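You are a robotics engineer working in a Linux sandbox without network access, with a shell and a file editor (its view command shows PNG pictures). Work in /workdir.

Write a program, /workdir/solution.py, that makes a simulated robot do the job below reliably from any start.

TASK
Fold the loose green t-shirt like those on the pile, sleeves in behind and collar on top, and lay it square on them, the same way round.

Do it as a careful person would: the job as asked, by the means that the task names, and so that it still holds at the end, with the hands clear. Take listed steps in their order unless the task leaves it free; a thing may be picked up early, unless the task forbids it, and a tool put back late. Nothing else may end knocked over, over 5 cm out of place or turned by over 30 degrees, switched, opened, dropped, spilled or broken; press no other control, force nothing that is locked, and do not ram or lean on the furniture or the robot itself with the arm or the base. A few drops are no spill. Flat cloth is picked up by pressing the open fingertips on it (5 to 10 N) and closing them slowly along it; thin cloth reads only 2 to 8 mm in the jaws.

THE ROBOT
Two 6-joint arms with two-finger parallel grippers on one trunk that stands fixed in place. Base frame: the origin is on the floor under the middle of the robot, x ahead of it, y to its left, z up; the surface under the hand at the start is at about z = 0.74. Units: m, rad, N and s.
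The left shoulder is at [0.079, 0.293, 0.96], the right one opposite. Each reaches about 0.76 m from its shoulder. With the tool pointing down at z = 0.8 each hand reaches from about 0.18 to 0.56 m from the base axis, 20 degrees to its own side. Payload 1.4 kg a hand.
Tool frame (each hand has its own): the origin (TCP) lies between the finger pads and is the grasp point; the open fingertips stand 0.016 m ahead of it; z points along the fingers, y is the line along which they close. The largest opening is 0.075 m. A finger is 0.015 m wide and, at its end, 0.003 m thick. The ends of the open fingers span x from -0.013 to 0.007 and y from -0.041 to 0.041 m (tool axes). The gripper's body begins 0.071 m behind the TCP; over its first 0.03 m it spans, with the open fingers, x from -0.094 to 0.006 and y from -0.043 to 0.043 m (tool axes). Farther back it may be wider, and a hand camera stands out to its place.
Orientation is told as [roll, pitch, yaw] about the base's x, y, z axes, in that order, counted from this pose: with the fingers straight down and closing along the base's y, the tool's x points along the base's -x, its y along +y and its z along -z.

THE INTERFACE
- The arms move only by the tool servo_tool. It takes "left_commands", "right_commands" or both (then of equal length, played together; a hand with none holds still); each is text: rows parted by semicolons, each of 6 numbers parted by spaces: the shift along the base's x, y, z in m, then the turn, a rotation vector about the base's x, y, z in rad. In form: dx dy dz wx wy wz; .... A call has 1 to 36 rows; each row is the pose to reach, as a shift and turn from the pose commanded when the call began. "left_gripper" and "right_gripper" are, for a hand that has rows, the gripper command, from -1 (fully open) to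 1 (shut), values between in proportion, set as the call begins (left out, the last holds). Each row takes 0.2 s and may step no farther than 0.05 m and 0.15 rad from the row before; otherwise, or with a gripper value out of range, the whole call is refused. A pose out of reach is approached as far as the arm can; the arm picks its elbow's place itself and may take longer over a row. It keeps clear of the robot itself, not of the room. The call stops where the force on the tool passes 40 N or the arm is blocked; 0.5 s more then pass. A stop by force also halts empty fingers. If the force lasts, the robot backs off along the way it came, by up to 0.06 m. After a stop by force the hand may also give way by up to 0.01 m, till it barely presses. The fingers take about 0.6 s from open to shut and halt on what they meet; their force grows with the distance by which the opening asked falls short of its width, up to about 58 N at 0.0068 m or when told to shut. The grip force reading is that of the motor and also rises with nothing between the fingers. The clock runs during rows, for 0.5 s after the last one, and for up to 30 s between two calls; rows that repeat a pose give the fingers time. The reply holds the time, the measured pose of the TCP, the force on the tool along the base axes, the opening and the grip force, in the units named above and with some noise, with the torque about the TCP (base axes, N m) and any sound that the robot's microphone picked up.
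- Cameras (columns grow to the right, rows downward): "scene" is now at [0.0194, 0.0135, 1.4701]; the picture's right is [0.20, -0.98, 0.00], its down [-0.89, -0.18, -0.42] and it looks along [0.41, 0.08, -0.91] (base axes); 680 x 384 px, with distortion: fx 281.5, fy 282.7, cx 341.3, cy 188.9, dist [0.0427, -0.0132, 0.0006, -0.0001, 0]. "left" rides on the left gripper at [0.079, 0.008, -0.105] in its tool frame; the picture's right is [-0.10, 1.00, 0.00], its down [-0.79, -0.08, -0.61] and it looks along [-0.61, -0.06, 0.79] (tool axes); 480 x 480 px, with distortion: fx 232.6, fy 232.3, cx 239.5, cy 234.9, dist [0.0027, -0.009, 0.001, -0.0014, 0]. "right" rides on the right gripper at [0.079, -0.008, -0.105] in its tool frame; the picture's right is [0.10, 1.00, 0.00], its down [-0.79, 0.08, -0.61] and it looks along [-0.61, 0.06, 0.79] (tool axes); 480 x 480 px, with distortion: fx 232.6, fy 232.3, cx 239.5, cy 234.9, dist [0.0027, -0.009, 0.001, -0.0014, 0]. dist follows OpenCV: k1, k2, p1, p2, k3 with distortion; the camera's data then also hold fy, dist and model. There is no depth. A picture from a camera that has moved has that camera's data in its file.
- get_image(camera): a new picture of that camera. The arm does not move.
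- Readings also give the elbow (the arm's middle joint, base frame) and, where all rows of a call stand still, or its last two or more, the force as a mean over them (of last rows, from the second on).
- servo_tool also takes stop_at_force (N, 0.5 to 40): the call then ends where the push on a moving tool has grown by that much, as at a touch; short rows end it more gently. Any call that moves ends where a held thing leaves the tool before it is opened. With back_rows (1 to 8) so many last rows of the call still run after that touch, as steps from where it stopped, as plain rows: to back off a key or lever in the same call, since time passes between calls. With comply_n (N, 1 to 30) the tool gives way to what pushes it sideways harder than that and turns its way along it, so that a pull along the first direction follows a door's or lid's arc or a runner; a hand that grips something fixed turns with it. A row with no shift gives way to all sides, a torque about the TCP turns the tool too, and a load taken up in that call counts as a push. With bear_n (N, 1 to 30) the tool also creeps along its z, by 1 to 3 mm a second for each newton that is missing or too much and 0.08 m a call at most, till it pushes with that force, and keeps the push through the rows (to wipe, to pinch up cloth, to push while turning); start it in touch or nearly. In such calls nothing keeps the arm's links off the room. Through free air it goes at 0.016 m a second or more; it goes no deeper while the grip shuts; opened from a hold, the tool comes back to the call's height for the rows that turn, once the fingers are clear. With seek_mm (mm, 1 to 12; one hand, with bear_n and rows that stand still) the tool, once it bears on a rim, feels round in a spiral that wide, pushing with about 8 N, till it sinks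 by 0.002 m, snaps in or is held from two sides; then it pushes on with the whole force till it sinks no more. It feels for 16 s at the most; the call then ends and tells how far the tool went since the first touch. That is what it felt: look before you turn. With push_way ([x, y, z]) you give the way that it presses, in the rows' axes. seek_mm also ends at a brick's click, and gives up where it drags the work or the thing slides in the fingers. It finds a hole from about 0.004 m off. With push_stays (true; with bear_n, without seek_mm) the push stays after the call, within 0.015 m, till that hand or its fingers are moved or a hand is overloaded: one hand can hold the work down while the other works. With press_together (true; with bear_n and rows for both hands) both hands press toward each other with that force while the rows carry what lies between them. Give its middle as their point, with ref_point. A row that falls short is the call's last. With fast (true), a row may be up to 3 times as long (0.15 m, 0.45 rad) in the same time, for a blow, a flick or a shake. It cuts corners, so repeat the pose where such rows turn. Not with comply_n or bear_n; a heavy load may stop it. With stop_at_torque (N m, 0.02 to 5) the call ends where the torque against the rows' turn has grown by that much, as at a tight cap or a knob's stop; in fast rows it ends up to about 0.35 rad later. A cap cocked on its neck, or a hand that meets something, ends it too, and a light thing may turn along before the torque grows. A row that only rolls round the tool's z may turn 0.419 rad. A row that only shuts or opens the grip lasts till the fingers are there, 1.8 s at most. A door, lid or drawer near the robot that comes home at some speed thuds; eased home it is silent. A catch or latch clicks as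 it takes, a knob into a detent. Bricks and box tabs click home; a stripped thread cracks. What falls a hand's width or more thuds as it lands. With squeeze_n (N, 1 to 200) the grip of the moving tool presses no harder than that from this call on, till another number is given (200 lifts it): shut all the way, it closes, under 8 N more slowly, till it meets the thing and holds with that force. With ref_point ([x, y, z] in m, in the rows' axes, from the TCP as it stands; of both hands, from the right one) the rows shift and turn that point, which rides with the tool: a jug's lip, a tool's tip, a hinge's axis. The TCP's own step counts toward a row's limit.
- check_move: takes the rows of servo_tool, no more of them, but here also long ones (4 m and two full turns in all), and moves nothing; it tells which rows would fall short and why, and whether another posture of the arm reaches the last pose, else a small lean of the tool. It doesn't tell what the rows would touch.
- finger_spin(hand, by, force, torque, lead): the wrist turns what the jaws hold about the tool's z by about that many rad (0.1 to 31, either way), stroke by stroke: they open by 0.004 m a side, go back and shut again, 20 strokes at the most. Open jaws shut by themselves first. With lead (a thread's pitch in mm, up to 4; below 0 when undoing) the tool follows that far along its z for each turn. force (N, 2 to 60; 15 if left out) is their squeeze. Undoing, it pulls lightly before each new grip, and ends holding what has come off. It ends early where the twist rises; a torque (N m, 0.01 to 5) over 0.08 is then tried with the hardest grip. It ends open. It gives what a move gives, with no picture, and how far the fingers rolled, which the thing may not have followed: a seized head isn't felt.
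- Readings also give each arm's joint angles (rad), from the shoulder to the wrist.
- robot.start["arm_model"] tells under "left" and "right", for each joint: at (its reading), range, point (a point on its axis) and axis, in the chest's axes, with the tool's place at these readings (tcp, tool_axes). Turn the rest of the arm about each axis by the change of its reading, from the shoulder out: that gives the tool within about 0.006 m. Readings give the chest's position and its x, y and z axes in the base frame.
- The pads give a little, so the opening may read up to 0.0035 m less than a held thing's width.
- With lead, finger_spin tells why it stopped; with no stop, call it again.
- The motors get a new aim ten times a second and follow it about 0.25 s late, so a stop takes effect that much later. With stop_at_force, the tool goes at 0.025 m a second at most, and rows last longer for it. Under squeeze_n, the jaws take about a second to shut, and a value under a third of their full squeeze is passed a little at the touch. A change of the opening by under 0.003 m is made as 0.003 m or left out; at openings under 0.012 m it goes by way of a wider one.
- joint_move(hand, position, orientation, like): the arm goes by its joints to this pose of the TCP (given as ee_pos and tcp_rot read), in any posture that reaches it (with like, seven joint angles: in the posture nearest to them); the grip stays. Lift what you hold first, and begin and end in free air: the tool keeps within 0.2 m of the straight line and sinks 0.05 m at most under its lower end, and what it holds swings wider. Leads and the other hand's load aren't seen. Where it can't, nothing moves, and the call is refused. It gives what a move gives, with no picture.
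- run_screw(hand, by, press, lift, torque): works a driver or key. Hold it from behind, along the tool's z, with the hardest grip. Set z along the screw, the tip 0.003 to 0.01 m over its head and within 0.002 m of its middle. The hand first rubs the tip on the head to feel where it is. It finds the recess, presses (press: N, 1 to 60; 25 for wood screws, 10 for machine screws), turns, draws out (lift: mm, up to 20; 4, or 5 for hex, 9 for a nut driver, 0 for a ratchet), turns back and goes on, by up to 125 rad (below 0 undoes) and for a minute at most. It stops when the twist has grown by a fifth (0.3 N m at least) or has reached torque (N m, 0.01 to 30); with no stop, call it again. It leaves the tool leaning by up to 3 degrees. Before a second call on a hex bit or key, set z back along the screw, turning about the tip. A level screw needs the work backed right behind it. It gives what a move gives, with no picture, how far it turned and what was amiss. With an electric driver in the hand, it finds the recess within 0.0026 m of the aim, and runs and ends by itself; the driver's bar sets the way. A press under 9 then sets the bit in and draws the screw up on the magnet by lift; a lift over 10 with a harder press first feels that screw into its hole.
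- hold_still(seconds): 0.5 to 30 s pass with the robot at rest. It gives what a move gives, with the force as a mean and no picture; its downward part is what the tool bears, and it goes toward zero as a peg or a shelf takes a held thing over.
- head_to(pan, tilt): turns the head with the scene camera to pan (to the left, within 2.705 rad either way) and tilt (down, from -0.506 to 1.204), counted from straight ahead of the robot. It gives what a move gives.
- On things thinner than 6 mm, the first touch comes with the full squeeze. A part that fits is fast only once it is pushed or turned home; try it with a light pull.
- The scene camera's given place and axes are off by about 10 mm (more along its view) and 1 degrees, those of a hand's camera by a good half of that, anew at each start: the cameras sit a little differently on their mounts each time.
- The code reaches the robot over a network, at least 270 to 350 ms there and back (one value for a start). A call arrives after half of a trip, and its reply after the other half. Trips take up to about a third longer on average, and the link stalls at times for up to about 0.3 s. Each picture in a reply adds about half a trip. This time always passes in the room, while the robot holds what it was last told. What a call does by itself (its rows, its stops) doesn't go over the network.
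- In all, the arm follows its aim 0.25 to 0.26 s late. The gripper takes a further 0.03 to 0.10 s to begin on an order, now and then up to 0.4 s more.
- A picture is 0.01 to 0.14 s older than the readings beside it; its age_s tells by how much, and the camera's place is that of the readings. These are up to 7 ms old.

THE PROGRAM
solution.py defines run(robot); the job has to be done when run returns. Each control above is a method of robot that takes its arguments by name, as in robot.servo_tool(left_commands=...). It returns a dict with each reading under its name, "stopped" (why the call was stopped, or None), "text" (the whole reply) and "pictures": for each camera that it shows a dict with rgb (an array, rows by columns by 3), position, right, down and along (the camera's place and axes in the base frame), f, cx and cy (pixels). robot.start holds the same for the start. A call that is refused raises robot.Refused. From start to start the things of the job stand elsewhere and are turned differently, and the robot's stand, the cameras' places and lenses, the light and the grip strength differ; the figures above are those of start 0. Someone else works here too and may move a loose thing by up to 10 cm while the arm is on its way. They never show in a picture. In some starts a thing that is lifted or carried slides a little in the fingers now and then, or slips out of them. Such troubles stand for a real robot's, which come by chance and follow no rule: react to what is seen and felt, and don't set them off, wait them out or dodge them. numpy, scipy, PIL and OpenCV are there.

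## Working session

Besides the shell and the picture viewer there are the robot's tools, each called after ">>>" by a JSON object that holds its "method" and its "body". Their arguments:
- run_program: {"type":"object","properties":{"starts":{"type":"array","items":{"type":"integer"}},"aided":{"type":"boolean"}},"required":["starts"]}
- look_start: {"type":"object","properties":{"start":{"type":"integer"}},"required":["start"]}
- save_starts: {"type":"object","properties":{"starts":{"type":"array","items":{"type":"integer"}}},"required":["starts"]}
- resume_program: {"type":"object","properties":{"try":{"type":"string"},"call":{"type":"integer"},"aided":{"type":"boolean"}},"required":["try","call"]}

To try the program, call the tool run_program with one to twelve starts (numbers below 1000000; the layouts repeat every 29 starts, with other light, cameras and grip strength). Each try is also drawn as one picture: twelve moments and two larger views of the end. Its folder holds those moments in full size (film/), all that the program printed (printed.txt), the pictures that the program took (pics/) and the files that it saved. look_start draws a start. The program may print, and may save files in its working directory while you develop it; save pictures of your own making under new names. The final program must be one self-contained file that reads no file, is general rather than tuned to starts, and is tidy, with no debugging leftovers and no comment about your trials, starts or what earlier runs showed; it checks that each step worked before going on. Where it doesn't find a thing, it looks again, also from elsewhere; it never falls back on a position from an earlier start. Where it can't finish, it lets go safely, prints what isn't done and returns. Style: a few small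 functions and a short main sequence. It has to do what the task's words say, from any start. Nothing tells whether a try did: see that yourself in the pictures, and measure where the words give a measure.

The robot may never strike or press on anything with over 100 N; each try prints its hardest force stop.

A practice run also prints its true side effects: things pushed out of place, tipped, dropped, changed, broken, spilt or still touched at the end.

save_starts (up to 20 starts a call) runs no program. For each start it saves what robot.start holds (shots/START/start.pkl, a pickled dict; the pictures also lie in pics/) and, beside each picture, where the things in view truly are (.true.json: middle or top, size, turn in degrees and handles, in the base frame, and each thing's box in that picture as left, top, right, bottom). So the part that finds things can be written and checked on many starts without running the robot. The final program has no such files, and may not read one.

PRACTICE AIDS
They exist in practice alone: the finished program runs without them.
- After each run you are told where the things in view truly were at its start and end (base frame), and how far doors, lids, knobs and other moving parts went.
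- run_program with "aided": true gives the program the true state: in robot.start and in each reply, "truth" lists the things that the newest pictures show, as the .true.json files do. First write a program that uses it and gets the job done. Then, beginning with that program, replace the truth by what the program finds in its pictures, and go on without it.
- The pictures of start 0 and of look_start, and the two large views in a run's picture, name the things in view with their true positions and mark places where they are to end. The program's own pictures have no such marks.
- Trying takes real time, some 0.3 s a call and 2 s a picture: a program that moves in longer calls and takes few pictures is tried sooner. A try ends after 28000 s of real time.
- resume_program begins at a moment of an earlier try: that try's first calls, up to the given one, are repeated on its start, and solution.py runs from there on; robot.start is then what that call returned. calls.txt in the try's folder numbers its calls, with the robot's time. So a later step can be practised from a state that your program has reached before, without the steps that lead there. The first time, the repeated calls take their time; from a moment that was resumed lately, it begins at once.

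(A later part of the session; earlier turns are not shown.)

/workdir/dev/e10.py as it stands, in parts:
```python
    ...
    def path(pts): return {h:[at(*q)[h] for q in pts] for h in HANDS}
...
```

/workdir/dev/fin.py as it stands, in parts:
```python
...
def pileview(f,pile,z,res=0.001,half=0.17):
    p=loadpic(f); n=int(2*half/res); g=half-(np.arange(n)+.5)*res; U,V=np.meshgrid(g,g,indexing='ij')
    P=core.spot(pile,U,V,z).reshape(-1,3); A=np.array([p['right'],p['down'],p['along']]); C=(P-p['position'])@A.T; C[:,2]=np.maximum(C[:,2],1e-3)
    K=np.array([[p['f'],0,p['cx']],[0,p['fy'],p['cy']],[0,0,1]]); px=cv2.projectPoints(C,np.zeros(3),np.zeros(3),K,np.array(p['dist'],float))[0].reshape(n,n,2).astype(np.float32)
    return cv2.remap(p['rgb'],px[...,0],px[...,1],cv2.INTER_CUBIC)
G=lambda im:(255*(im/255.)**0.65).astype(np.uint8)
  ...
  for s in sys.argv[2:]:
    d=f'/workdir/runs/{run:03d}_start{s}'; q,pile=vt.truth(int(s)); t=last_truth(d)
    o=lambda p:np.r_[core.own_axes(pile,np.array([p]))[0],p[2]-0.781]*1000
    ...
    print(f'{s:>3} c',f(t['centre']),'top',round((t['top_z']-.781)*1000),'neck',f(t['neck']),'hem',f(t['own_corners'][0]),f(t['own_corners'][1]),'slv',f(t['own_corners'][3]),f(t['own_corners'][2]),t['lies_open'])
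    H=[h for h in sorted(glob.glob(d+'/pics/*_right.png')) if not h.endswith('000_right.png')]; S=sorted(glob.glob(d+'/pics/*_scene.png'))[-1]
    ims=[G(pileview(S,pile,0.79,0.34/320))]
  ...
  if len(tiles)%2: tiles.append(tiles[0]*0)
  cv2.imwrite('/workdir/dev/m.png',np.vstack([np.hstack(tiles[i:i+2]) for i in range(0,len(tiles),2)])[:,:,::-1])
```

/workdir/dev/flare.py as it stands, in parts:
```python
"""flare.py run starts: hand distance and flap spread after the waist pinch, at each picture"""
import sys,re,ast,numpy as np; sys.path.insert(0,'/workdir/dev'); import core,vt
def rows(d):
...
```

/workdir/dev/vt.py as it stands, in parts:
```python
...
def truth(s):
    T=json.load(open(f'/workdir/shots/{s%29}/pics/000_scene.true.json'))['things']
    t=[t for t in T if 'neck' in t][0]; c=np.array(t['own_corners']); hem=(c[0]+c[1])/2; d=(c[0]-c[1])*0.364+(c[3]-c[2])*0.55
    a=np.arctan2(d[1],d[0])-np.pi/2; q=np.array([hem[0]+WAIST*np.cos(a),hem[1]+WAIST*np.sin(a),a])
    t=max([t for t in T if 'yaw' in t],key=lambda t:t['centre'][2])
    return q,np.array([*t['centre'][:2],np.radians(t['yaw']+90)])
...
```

>>> {"method": "run_program", "body": {"starts": [21,9,10,2,17,22,5,7,15,27,3,1], "aided": true}}

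```text
start 21: the program ran to its end; ended at 183 s after 81 calls; force stops 0; side effects: none; picture: runs/025_start21/film.png
truly, at the start (base frame, m): green t-shirt middle [0.471, 0.13, 0.742], its own corners (two of the hem, then the upper outer ends) [[0.181, 0.259, 0.742], [0.251, -0.099, 0.743], [0.648, -0.116, 0.743], [0.543, 0.423, 0.743]], the middle of its top edge [0.691, 0.172, 0.742], 100% lying open; folded green t-shirt middle [0.309, -0.29, 0.771], turned -81.0 degrees; folded green t-shirt middle [0.302, -0.285, 0.75], turned -83.0 degrees
truly, at the end (base frame, m): green t-shirt middle [0.299, -0.298, 0.795], its own corners (two of the hem, then the upper outer ends) [[0.387, -0.21, 0.792], [0.406, -0.383, 0.78], [0.366, -0.288, 0.79], [0.339, -0.279, 0.786]], the middle of its top edge [0.417, -0.279, 0.783], 30% lying open; folded green t-shirt middle [0.308, -0.29, 0.771], turned -81.0 degrees; folded green t-shirt middle [0.302, -0.285, 0.75], turned -83.0 degrees

start 9: the program ran to its end; ended at 190 s after 84 calls; force stops 0; side effects: none; picture: runs/025_start9/film.png
truly, at the start (base frame, m): green t-shirt middle [0.465, 0.067, 0.742], its own corners (two of the hem, then the upper outer ends) [[0.187, 0.22, 0.742], [0.227, -0.143, 0.743], [0.621, -0.192, 0.743], [0.561, 0.354, 0.743]], the middle of its top edge [0.688, 0.092, 0.742], 100% lying open; folded green t-shirt middle [0.316, -0.299, 0.771], turned -95.0 degrees; folded green t-shirt middle [0.311, -0.293, 0.75], turned -97.0 degrees
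truly, at the end (base frame, m): green t-shirt middle [0.307, -0.284, 0.795], its own corners (two of the hem, then the upper outer ends) [[0.405, -0.235, 0.786], [0.379, -0.377, 0.787], [0.377, -0.282, 0.798], [0.372, -0.274, 0.796]], the middle of its top edge [0.43, -0.307, 0.783], 29% lying open; folded green t-shirt middle [0.316, -0.299, 0.771], turned -95.0 degrees; folded green t-shirt middle [0.31, -0.293, 0.75], turned -97.0 degrees

start 10: the program ran to its end; ended at 186 s after 81 calls; force stops 0; side effects: none; picture: runs/025_start10/film.png
truly, at the start (base frame, m): green t-shirt middle [0.493, 0.094, 0.742], its own corners (two of the hem, then the upper outer ends) [[0.205, 0.229, 0.742], [0.269, -0.131, 0.743], [0.666, -0.154, 0.743], [0.57, 0.387, 0.743]], the middle of its top edge [0.713, 0.134, 0.742], 100% lying open; folded green t-shirt middle [0.402, -0.302, 0.771], turned -84.0 degrees; folded green t-shirt middle [0.396, -0.297, 0.75], turned -87.0 degrees
truly, at the end (base frame, m): green t-shirt middle [0.399, -0.302, 0.797], its own corners (two of the hem, then the upper outer ends) [[0.477, -0.22, 0.808], [0.476, -0.32, 0.785], [0.47, -0.292, 0.783], [0.458, -0.276, 0.795]], the middle of its top edge [0.51, -0.288, 0.783], 28% lying open; folded green t-shirt middle [0.402, -0.303, 0.771], turned -84.0 degrees; folded green t-shirt middle [0.396, -0.298, 0.75], turned -87.0 degrees

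start 2: the program ran to its end; ended at 197 s after 83 calls; force stops 0; side effects: none; picture: runs/025_start2/film.png
truly, at the start (base frame, m): green t-shirt middle [0.479, 0.176, 0.742], its own corners (two of the hem, then the upper outer ends) [[0.191, 0.311, 0.742], [0.255, -0.049, 0.743], [0.652, -0.072, 0.743], [0.556, 0.469, 0.743]], the middle of its top edge [0.7, 0.216, 0.742], 100% lying open; folded green t-shirt middle [0.428, -0.303, 0.771], turned -77.0 degrees; folded green t-shirt middle [0.421, -0.299, 0.75], turned -79.0 degrees
truly, at the end (base frame, m): green t-shirt middle [0.418, -0.296, 0.796], its own corners (two of the hem, then the upper outer ends) [[0.496, -0.247, 0.787], [0.529, -0.363, 0.792], [0.494, -0.283, 0.792], [0.474, -0.285, 0.79]], the middle of its top edge [0.527, -0.254, 0.783], 29% lying open; folded green t-shirt middle [0.428, -0.303, 0.771], turned -77.0 degrees; folded green t-shirt middle [0.421, -0.299, 0.75], turned -79.0 degrees

start 17: the program ran to its end; ended at 194 s after 81 calls; force stops 0; side effects: none; picture: runs/025_start17/film.png
truly, at the start (base frame, m): green t-shirt middle [0.551, 0.081, 0.742], its own corners (two of the hem, then the upper outer ends) [[0.27, 0.229, 0.742], [0.317, -0.133, 0.743], [0.712, -0.175, 0.743], [0.642, 0.369, 0.743]], the middle of its top edge [0.773, 0.11, 0.742], 100% lying open; folded green t-shirt middle [0.4, -0.306, 0.771], turned -97.0 degrees; folded green t-shirt middle [0.395, -0.3, 0.75], turned -100.0 degrees
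truly, at the end (base frame, m): green t-shirt middle [0.397, -0.296, 0.794], its own corners (two of the hem, then the upper outer ends) [[0.504, -0.275, 0.789], [0.47, -0.371, 0.788], [0.465, -0.305, 0.802], [0.472, -0.273, 0.797]], the middle of its top edge [0.51, -0.322, 0.783], 30% lying open; folded green t-shirt middle [0.398, -0.306, 0.771], turned -97.0 degrees; folded green t-shirt middle [0.394, -0.3, 0.75], turned -100.0 degrees

start 22: the program ran to its end; ended at 190 s after 81 calls; force stops 0; side effects: none; picture: runs/025_start22/film.png
truly, at the start (base frame, m): green t-shirt middle [0.446, 0.082, 0.742], its own corners (two of the hem, then the upper outer ends) [[0.205, 0.288, 0.742], [0.17, -0.075, 0.743], [0.546, -0.203, 0.743], [0.599, 0.343, 0.743]], the middle of its top edge [0.669, 0.06, 0.742], 100% lying open; folded green t-shirt middle [0.355, -0.37, 0.771], turned -80.0 degrees; folded green t-shirt middle [0.348, -0.366, 0.75], turned -83.0 degrees
truly, at the end (base frame, m): green t-shirt middle [0.354, -0.365, 0.797], its own corners (two of the hem, then the upper outer ends) [[0.434, -0.314, 0.789], [0.459, -0.388, 0.786], [0.418, -0.363, 0.803], [0.405, -0.343, 0.799]], the middle of its top edge [0.473, -0.356, 0.782], 28% lying open; folded green t-shirt middle [0.354, -0.371, 0.771], turned -80.0 degrees; folded green t-shirt middle [0.348, -0.366, 0.75], turned -83.0 degrees

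start 5: the program ran to its end; ended at 187 s after 82 calls; force stops 0; side effects: none; picture: runs/025_start5/film.png
truly, at the start (base frame, m): green t-shirt middle [0.555, 0.172, 0.742], its own corners (two of the hem, then the upper outer ends) [[0.329, 0.395, 0.742], [0.269, 0.036, 0.743], [0.634, -0.119, 0.743], [0.726, 0.422, 0.743]], the middle of its top edge [0.776, 0.135, 0.742], 100% lying open; folded green t-shirt middle [0.416, -0.337, 0.771], turned -77.0 degrees; folded green t-shirt middle [0.409, -0.333, 0.75], turned -80.0 degrees
truly, at the end (base frame, m): green t-shirt middle [0.428, -0.336, 0.797], its own corners (two of the hem, then the upper outer ends) [[0.473, -0.243, 0.783], [0.511, -0.452, 0.753], [0.546, -0.388, 0.783], [0.472, -0.274, 0.782]], the middle of its top edge [0.513, -0.318, 0.784], 30% lying open; folded green t-shirt middle [0.415, -0.337, 0.771], turned -77.0 degrees; folded green t-shirt middle [0.409, -0.333, 0.75], turned -80.0 degrees

start 7: the program ran to its end; ended at 191 s after 81 calls; force stops 0; side effects: none; picture: runs/025_start7/film.png
truly, at the start (base frame, m): green t-shirt middle [0.555, 0.085, 0.742], its own corners (two of the hem, then the upper outer ends) [[0.284, 0.251, 0.742], [0.307, -0.113, 0.743], [0.699, -0.181, 0.743], [0.664, 0.367, 0.743]], the middle of its top edge [0.779, 0.099, 0.742], 100% lying open; folded green t-shirt middle [0.423, -0.335, 0.771], turned -77.0 degrees; folded green t-shirt middle [0.416, -0.331, 0.75], turned -80.0 degrees
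truly, at the end (base frame, m): green t-shirt middle [0.423, -0.333, 0.794], its own corners (two of the hem, then the upper outer ends) [[0.518, -0.246, 0.79], [0.519, -0.365, 0.786], [0.483, -0.332, 0.795], [0.484, -0.279, 0.79]], the middle of its top edge [0.543, -0.317, 0.781], 31% lying open; folded green t-shirt middle [0.423, -0.336, 0.771], turned -77.0 degrees; folded green t-shirt middle [0.416, -0.331, 0.75], turned -80.0 degrees

start 15: the program ran to its end; ended at 204 s after 89 calls; force stops 0; side effects: none; picture: runs/025_start15/film.png
truly, at the start (base frame, m): green t-shirt middle [0.502, 0.075, 0.742], its own corners (two of the hem, then the upper outer ends) [[0.227, 0.232, 0.742], [0.26, -0.131, 0.743], [0.654, -0.187, 0.743], [0.603, 0.36, 0.743]], the middle of its top edge [0.725, 0.095, 0.742], 100% lying open; folded green t-shirt middle [0.395, -0.311, 0.771], turned -107.0 degrees; folded green t-shirt middle [0.391, -0.304, 0.75], turned -110.0 degrees
truly, at the end (base frame, m): green t-shirt middle [0.401, -0.275, 0.797], its own corners (two of the hem, then the upper outer ends) [[0.504, -0.3, 0.787], [0.496, -0.369, 0.791], [0.462, -0.239, 0.803], [0.416, -0.319, 0.79]], the middle of its top edge [0.507, -0.312, 0.789], 23% lying open; folded green t-shirt middle [0.394, -0.312, 0.771], turned -107.0 degrees; folded green t-shirt middle [0.39, -0.304, 0.75], turned -110.0 degrees

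start 27: the program ran to its end; ended at 187 s after 82 calls; force stops 0; side effects: none; picture: runs/025_start27/film.png
truly, at the start (base frame, m): green t-shirt middle [0.464, 0.091, 0.742], its own corners (two of the hem, then the upper outer ends) [[0.186, 0.244, 0.742], [0.225, -0.118, 0.743], [0.62, -0.168, 0.743], [0.56, 0.377, 0.743]], the middle of its top edge [0.687, 0.115, 0.742], 100% lying open; folded green t-shirt middle [0.358, -0.348, 0.771], turned -102.0 degrees; folded green t-shirt middle [0.353, -0.341, 0.75], turned -104.0 degrees
truly, at the end (base frame, m): green t-shirt middle [0.346, -0.341, 0.796], its own corners (two of the hem, then the upper outer ends) [[0.449, -0.295, 0.786], [0.44, -0.415, 0.787], [0.416, -0.339, 0.794], [0.405, -0.339, 0.787]], the middle of its top edge [0.462, -0.377, 0.783], 29% lying open; folded green t-shirt middle [0.358, -0.348, 0.771], turned -102.0 degrees; folded green t-shirt middle [0.353, -0.341, 0.75], turned -104.0 degrees

start 3: the program ran to its end; ended at 193 s after 81 calls; force stops 0; side effects: none; picture: runs/025_start3/film.png
truly, at the start (base frame, m): green t-shirt middle [0.448, 0.156, 0.742], its own corners (two of the hem, then the upper outer ends) [[0.181, 0.327, 0.742], [0.197, -0.037, 0.743], [0.587, -0.112, 0.743], [0.563, 0.436, 0.743]], the middle of its top edge [0.672, 0.166, 0.742], 100% lying open; folded green t-shirt middle [0.418, -0.345, 0.771], turned -89.0 degrees; folded green t-shirt middle [0.412, -0.339, 0.75], turned -91.0 degrees
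truly, at the end (base frame, m): green t-shirt middle [0.404, -0.346, 0.796], its own corners (two of the hem, then the upper outer ends) [[0.504, -0.285, 0.785], [0.507, -0.4, 0.788], [0.469, -0.336, 0.792], [0.464, -0.321, 0.796]], the middle of its top edge [0.526, -0.351, 0.783], 29% lying open; folded green t-shirt middle [0.417, -0.345, 0.771], turned -89.0 degrees; folded green t-shirt middle [0.412, -0.339, 0.75], turned -91.0 degrees

start 1: the program ran to its end; ended at 188 s after 81 calls; force stops 0; side effects: none; picture: runs/025_start1/film.png
truly, at the start (base frame, m): green t-shirt middle [0.553, 0.142, 0.742], its own corners (two of the hem, then the upper outer ends) [[0.28, 0.304, 0.742], [0.308, -0.06, 0.743], [0.7, -0.122, 0.743], [0.659, 0.425, 0.743]], the middle of its top edge [0.776, 0.158, 0.742], 100% lying open; folded green t-shirt middle [0.444, -0.317, 0.771], turned -94.0 degrees; folded green t-shirt middle [0.438, -0.311, 0.75], turned -97.0 degrees
truly, at the end (base frame, m): green t-shirt middle [0.442, -0.316, 0.795], its own corners (two of the hem, then the upper outer ends) [[0.545, -0.256, 0.786], [0.527, -0.352, 0.786], [0.489, -0.348, 0.8], [0.509, -0.278, 0.803]], the middle of its top edge [0.561, -0.329, 0.783], 31% lying open; folded green t-shirt middle [0.443, -0.317, 0.771], turned -94.0 degrees; folded green t-shirt middle [0.438, -0.311, 0.75], turned -97.0 degrees
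```

```bash
cd /workdir/dev; python3 flare.py 25 21 9 10 2 17 22 5 7 15 27 3 1
cat > cyc.py <<'E'
"""cyc.py run n starts: last n head views in pile axes (every 2nd: laid) + end"""
import sys,glob; sys.path.insert(0,'/workdir/dev')
from fin import *
run=int(sys.argv[1]); idx=[int(x) for x in sys.argv[2].split(',')]; tiles=[]; N=1280//len(idx) if len(idx)>4 else 256
for s in sys.argv[3:]:
    d=f'/workdir/runs/{run:03d}_start{s}'; q,pile=vt.truth(int(s)%29); S=sorted(glob.glob(d+'/pics/*_scene.png'))
    ims=[cv2.resize(G(pileview(S[i],pile,0.80,0.36/N,0.18)),(N,N)) for i in idx]
    for im in ims:
        k=N/0.36; cv2.rectangle(im,(int(N/2-0.1075*k),int(N/2-0.122*k)),(int(N/2+0.1075*k),int(N/2+0.122*k)),(255,0,0),1)
    cv2.putText(ims[0],s,(5,N-5),0,0.6,(255,0,0),2); tiles.append(np.hstack(ims))
if len(idx)==1:
    while len(tiles)%4: tiles.append(tiles[0]*0)
    tiles=[np.hstack(tiles[i:i+4]) for i in range(0,len(tiles),4)]
cv2.imwrite('/workdir/dev/m.png',np.vstack(tiles)[:,:,::-1])
E
python3 cyc.py 25 -8,-6,-4,-2,-1 21 10 17 5 15 3; cp m.png m1.png;  python3 cyc.py 25 -8,-6,-4,-2,-1 9 2 22 7 27 1
```

```text
 21 | d101 hem  78 slv  -78 pinch  83 g8.4/8.4 | d 83 hem  81 slv  -80
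       -8 0.00  | d 83 hem 144 slv   -2 | d102 hem 215 slv   -8
        2 0.00  | d104 hem 181 slv   17 | d103 hem 214 slv   16
        2 0.13  | d104 hem 169 slv   22 | d103 hem 219 slv   15
       -8 0.13  | d 84 hem 146 slv   15 | d 99 hem 175 slv   14 | d1174 hem 174 slv   13 | d945 hem 174 slv   13
  9 | d128 hem  89 slv  -48 | d879 hem  80 slv  -28 pinch 105 g6.8/7.9 | d105 hem 101 slv  -49
       -8 0.00  | d106 hem 150 slv  -20 | d129 hem 146 slv  -22
        2 0.00  | d126 hem 154 slv   -9 | d131 hem 151 slv   -7
        2 0.13  | d127 hem 152 slv   -1 | d130 hem 154 slv   -2
       -8 0.13  | d108 hem 129 slv   -5 | d128 hem 142 slv    7 | d1174 hem 144 slv    8 | d944 hem 144 slv    8
 10 | d100 hem  53 slv  -63 pinch  82 g6.7/7.0 | d 82 hem  61 slv  -72
        2 0.00  | d101 hem  98 slv    6 | d 97 hem 112 slv   -6
        2 0.13  | d106 hem  81 slv   10 | d 96 hem  75 slv    4
       -8 0.13  | d 83 hem  60 slv    8 | d 95 hem  76 slv    5
       -8 0.00  | d 84 hem  73 slv   16 | d 92 hem  99 slv   17 | d1180 hem  99 slv   17 | d968 hem  99 slv   17
  2 | d128 hem  71 slv  -49 pinch 106 g6.7/7.4 | d106 hem  87 slv  -50
        2 0.00  | d127 hem 126 slv  -36 | d133 hem 143 slv  -31
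        2 0.13  | d129 hem 129 slv  -14 | d131 hem 139 slv  -13
       -8 0.13  | d107 hem 121 slv   -5 | d130 hem 128 slv  -11
       -8 0.00  | d105 hem 121 slv    3 | d132 hem 122 slv    3 | d1168 hem 120 slv    3 | d966 hem 120 slv    3
 17 | d103 hem  81 slv  -53 pinch  77 g7.0/6.7 | d 77 hem  83 slv  -52
        2 0.13  | d100 hem  60 slv  -11 | d104 hem  61 slv   -8
       -8 0.13  | d 85 hem  44 slv   -4 | d103 hem  52 slv    2
       -8 0.00  | d 83 hem  62 slv    2 | d101 hem  80 slv   20
        2 0.00  | d102 hem  79 slv   24 | d101 hem 100 slv   32 | d1176 hem  99 slv   33 | d960 hem  99 slv   33
 22 | d127 hem  75 slv -104 pinch 104 g7.8/7.0 | d104 hem  81 slv -104
        2 0.13  | d127 hem  72 slv  -11 | d126 hem  83 slv  -14
       -8 0.13  | d108 hem  62 slv  -12 | d126 hem  71 slv  -16
       -8 0.00  | d108 hem  65 slv   -2 | d125 hem  61 slv    0
        2 0.00  | d129 hem  72 slv   15 | d121 hem  77 slv   21 | d1176 hem  77 slv   22 | d1030 hem  77 slv   22
  5 | d103 hem  64 slv  -71 pinch  80 g5.0/7.4 | d 80 hem  73 slv  -69
       -8 0.13  | d 84 hem  95 slv   -9 | d106 hem 114 slv  -14
       -8 0.00  | d 82 hem 121 slv   44 | d105 hem 135 slv   46
        2 0.00  | d105 hem 153 slv   96 | d106 hem 164 slv   99
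        2 0.13  | d103 hem 197 slv  118 | d107 hem 213 slv  127 | d1171 hem 212 slv  128 | d998 hem 212 slv  128
  7 | d126 hem  85 slv  -75 pinch 104 g7.7/6.5 | d104 hem  95 slv  -75
       -8 0.13  | d108 hem  71 slv  -30 | d123 hem  78 slv  -32
       -8 0.00  | d107 hem  66 slv   -1 | d124 hem  77 slv    4
        2 0.00  | d126 hem  90 slv   24 | d124 hem 118 slv   36
        2 0.13  | d126 hem 110 slv   43 | d125 hem 118 slv   51 | d1178 hem 116 slv   51 | d1002 hem 116 slv   51
 15 | d101 hem  15 slv  -70 pinch  81 g5.3/4.0 pinch  95 g5.3/74.1 pinch  84 g5.3/4.3 pinch  92 g5.3/74.1 pinch  83 g5.3/2.8 | d 83 hem  20 slv  -75
       -8 0.00  | d 83 hem  36 slv  -66 | d104 hem  34 slv  -74
        2 0.00  | d102 hem  41 slv  -70 | d106 hem  68 slv  -88
        2 0.13  | d104 hem  49 slv  -75 | d104 hem  74 slv  -87
       -8 0.13  | d 85 hem  44 slv  -66 | d105 hem  67 slv  -92 | d1172 hem  68 slv  -90 | d949 hem  68 slv  -90
 27 | d127 hem  71 slv  -42 pinch 104 g7.8/7.6 | d104 hem  93 slv  -42
       -8 0.00  | d107 hem 122 slv  -30 | d128 hem 129 slv  -33
        2 0.00  | d126 hem 120 slv  -19 | d131 hem 119 slv  -11
        2 0.13  | d127 hem 117 slv   -6 | d131 hem 138 slv    5
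       -8 0.13  | d108 hem 114 slv   -5 | d130 hem 119 slv   -2 | d1173 hem 119 slv   -2 | d988 hem 119 slv   -2
  3 | d103 hem  78 slv  -42 pinch  77 g6.1/8.4 | d 77 hem  89 slv  -42
        2 0.00  | d103 hem 107 slv  -19 | d108 hem 109 slv  -14
        2 0.13  | d103 hem 108 slv  -10 | d107 hem 117 slv   -7
       -8 0.13  | d 84 hem 102 slv   -4 | d104 hem 109 slv   -1
       -8 0.00  | d 83 hem 112 slv    8 | d108 hem 115 slv   15 | d1173 hem 115 slv   15 | d1005 hem 115 slv   15
  1 | d126 hem 110 slv  -71 pinch 107 g7.0/6.3 | d107 hem 117 slv  -72
        2 0.00  | d127 hem 135 slv   29 | d129 hem 143 slv   39
        2 0.13  | d127 hem 106 slv   48 | d129 hem 121 slv   60
       -8 0.13  | d107 hem  99 slv   52 | d129 hem 104 slv   55
       -8 0.00  | d108 hem  96 slv   63 | d128 hem  97 slv   71 | d1173 hem  97 slv   71 | d978 hem  97 slv   71
```

View /workdir/dev/m1.png

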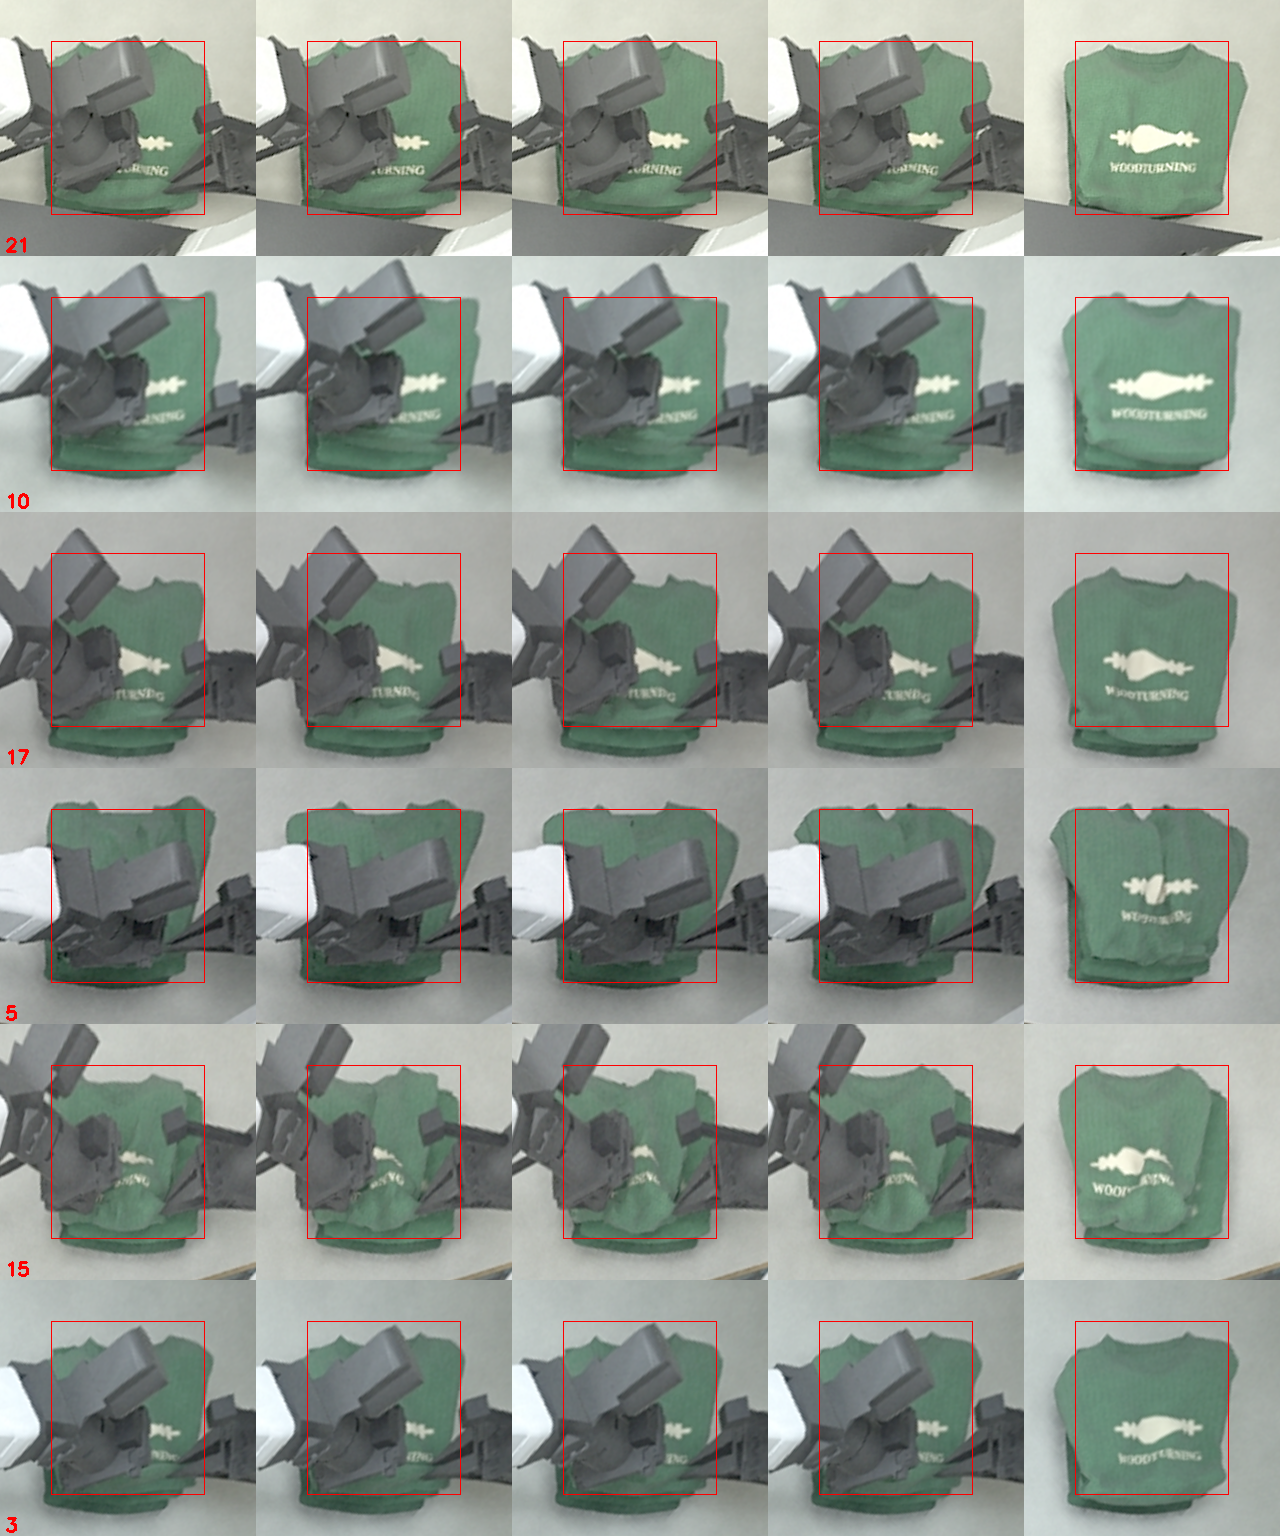

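View /workdir/dev/m.png

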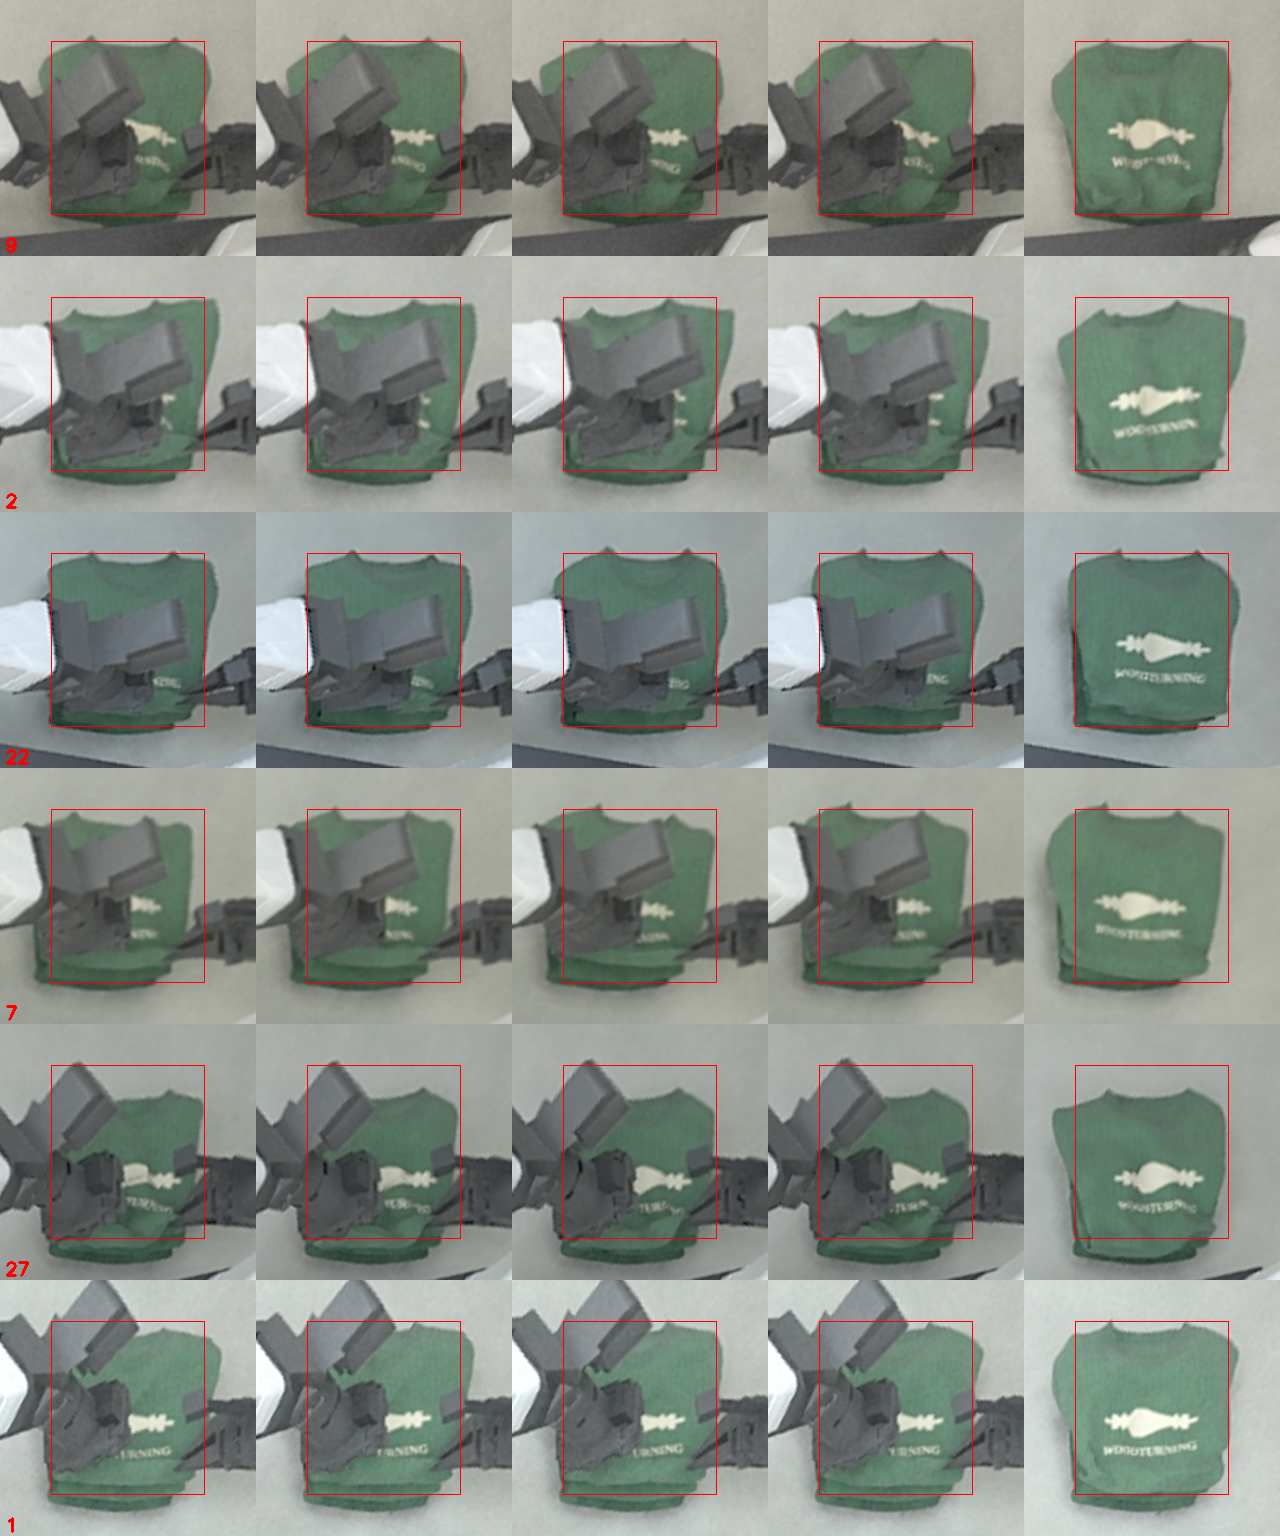

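```bash
cd /workdir/dev; cat > hv.py <<'E'
"""hv.py run starts: the last right-hand picture of each"""
import sys,glob,cv2,numpy as np
run=int(sys.argv[1]); T=[]
for s in sys.argv[2:]:
    H=sorted(glob.glob(f'/workdir/runs/{run:03d}_start{s}/pics/*_right.png')); im=cv2.imread(H[-1])[90:330,110:380]
    im=cv2.resize((255*(im/255.)**0.7).astype(np.uint8),(360,320),interpolation=cv2.INTER_CUBIC); cv2.putText(im,s,(5,25),0,0.7,(0,0,255),2); T.append(im)
while len(T)%4: T.append(T[0]*0)
cv2.imwrite('/workdir/dev/m.png',np.vstack([np.hstack(T[i:i+4]) for i in range(0,len(T),4)]))
E
python3 hv.py 25 21 9 10 2 17 22 5 7 15 27 3 1; cp m.png m1.png; python3 seq.py 25 15 9 27 3 22; python3 wid.py 25 21 9 10 2 17 22 5 7 15 27 3 1
```

```text
 21  85  1.0 | 101 -107 =208 | 101 -104 =205 | 105 -103 =207 | 102 -104 =206 | 103 -106 =209  neck    4 hem   47  -35 slv  -40   42 top 22
 21  29  1.0 |  95 -159 =254 |  99  -99 =198 | 101  -96 =197 |  98 -101 =200 |  99 -107 =206  neck   -2 hem   43  -35 slv  -41   37 top 22
  9  84 0.99 |  96  -99 =195 |  97  -94 =190 |  93  -91 =184 |  93  -92 =185 |  96  -97 =193  neck  -14 hem   32  -39 slv  -49   -2 top 27
  9  30 0.95 |  95 -153 =249 |  96  -84 =181 |  91  -87 =179 |  91  -91 =181 |  92  -96 =188  neck  -19 hem   28  -61 slv  -54   -5 top 28
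  9  30 0.96 |  94 -154 =248 |  96  -84 =180 |  91  -87 =178 |  91  -91 =182 |  92  -96 =188  neck  -18 hem   28  -61 slv  -54   -5 top 28
 10  89 0.96 |  96 -106 =202 |  97  -97 =194 |  97  -95 =192 |  98  -96 =194 |  96 -100 =196  neck   13 hem   44  -13 slv  -34   36 top 27
 10  29 0.97 |  92  -95 =186 |  94  -93 =186 |  96  -88 =185 |  96  -93 =189 |  95 -101 =196  neck    8 hem   38  -15 slv  -31   32 top 24
  2  80  1.0 |  96  -99 =195 |  97  -96 =192 |  93  -92 =185 |  93  -90 =183 |  94  -94 =188  neck   -4 hem   31  -35 slv  -39   13 top 30
  2  30 0.96 |  95 -100 =195 |  96  -95 =191 |  94  -88 =181 |  90  -88 =179 |  89  -94 =182  neck   -9 hem   31  -40 slv  -39   10 top 30
 17  84 0.99 |  96  -99 =195 | 101  -97 =198 |  99 -102 =201 | 100 -101 =202 | 106 -107 =212  neck    9 hem   29  -39 slv  -33   19 top 27
 17  32  1.0 |  98 -150 =248 |  99  -98 =197 |  99  -97 =196 |  98 -101 =199 | 104 -108 =212  neck    4 hem   33  -48 slv  -38   15 top 24
 22  88  1.0 |  94 -105 =199 | 107 -103 =209 | 106 -101 =207 |  99 -101 =201 |  99 -102 =201  neck   -4 hem   44  -35 slv  -56   49 top 27
 22  29  1.0 |  91 -102 =193 | 101  -98 =199 | 102  -96 =198 |  97  -99 =196 |  95 -102 =197  neck   -8 hem   36  -39 slv  -58   46 top 27
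  5  83 0.85 |  55  -53 =107 |  96  -93 =189 |  98  -94 =192 |  92  -93 =185 |  95  -96 =191  neck   -2 hem   28  -26 slv  -30   39 top 27
  5  30 0.95 |  93 -103 =196 |  95  -89 =184 |  93  -86 =180 |  88  -87 =175 |  90  -94 =185  neck   -6 hem   32  -32 slv  -35   37 top 28
  7  86 0.99 | 102 -107 =209 | 102 -102 =205 | 100 -100 =200 | 100 -101 =200 | 101 -102 =204  neck    2 hem   47  -44 slv  -45   31 top 26
  7  30  1.0 |  98 -105 =203 |  96  -98 =194 |  97  -94 =191 |  99  -97 =196 | 101 -104 =204  neck    3 hem   42  -43 slv  -43   32 top 23
 15  80 0.69 |  88  -89 =177 |  90  -78 =168 |  96  -66 =162 |  98  -70 =169 |  95  -83 =177  neck   18 hem   -4  -18 slv  -17   52 top 31
 15  31 0.63 |  90 -157 =246 |  91  -76 =167 |  97  -64 =162 | 100  -67 =166 |  96  -77 =174  neck   16 hem   -5  -20 slv  -18   53 top 31
 27  83  1.0 | 103 -103 =206 |  96  -93 =189 |  92  -94 =187 |  92  -95 =186 |  99  -96 =194  neck   -3 hem   49  -32 slv  -43    0 top 28
 27  29 0.98 |  96  -99 =196 |  93  -90 =183 |  92  -89 =181 |  91  -93 =184 |  94  -94 =188  neck   -7 hem   42  -29 slv  -46   -4 top 27
  3  83  1.0 | 104 -102 =207 |  99 -100 =199 |  96  -96 =191 |  97  -96 =193 | 101  -99 =200  neck  -11 hem   50  -33 slv  -49   -6 top 26
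  3  28 0.98 |  98 -103 =200 |  97  -97 =194 |  95  -89 =184 |  95  -93 =188 |  97  -98 =195  neck  -12 hem   45  -34 slv  -50   -7 top 25
  1  86 0.98 |  98 -106 =204 | 101  -98 =200 |  99  -99 =198 | 100 -101 =201 | 103 -103 =206  neck   16 hem   45  -50 slv  -37   35 top 30
  1  28 0.97 |  95 -106 =201 |  97  -92 =189 |  94  -93 =188 |  98  -98 =196 |  99 -103 =202  neck   13 hem   41  -69 slv  -39   32 top 26
```

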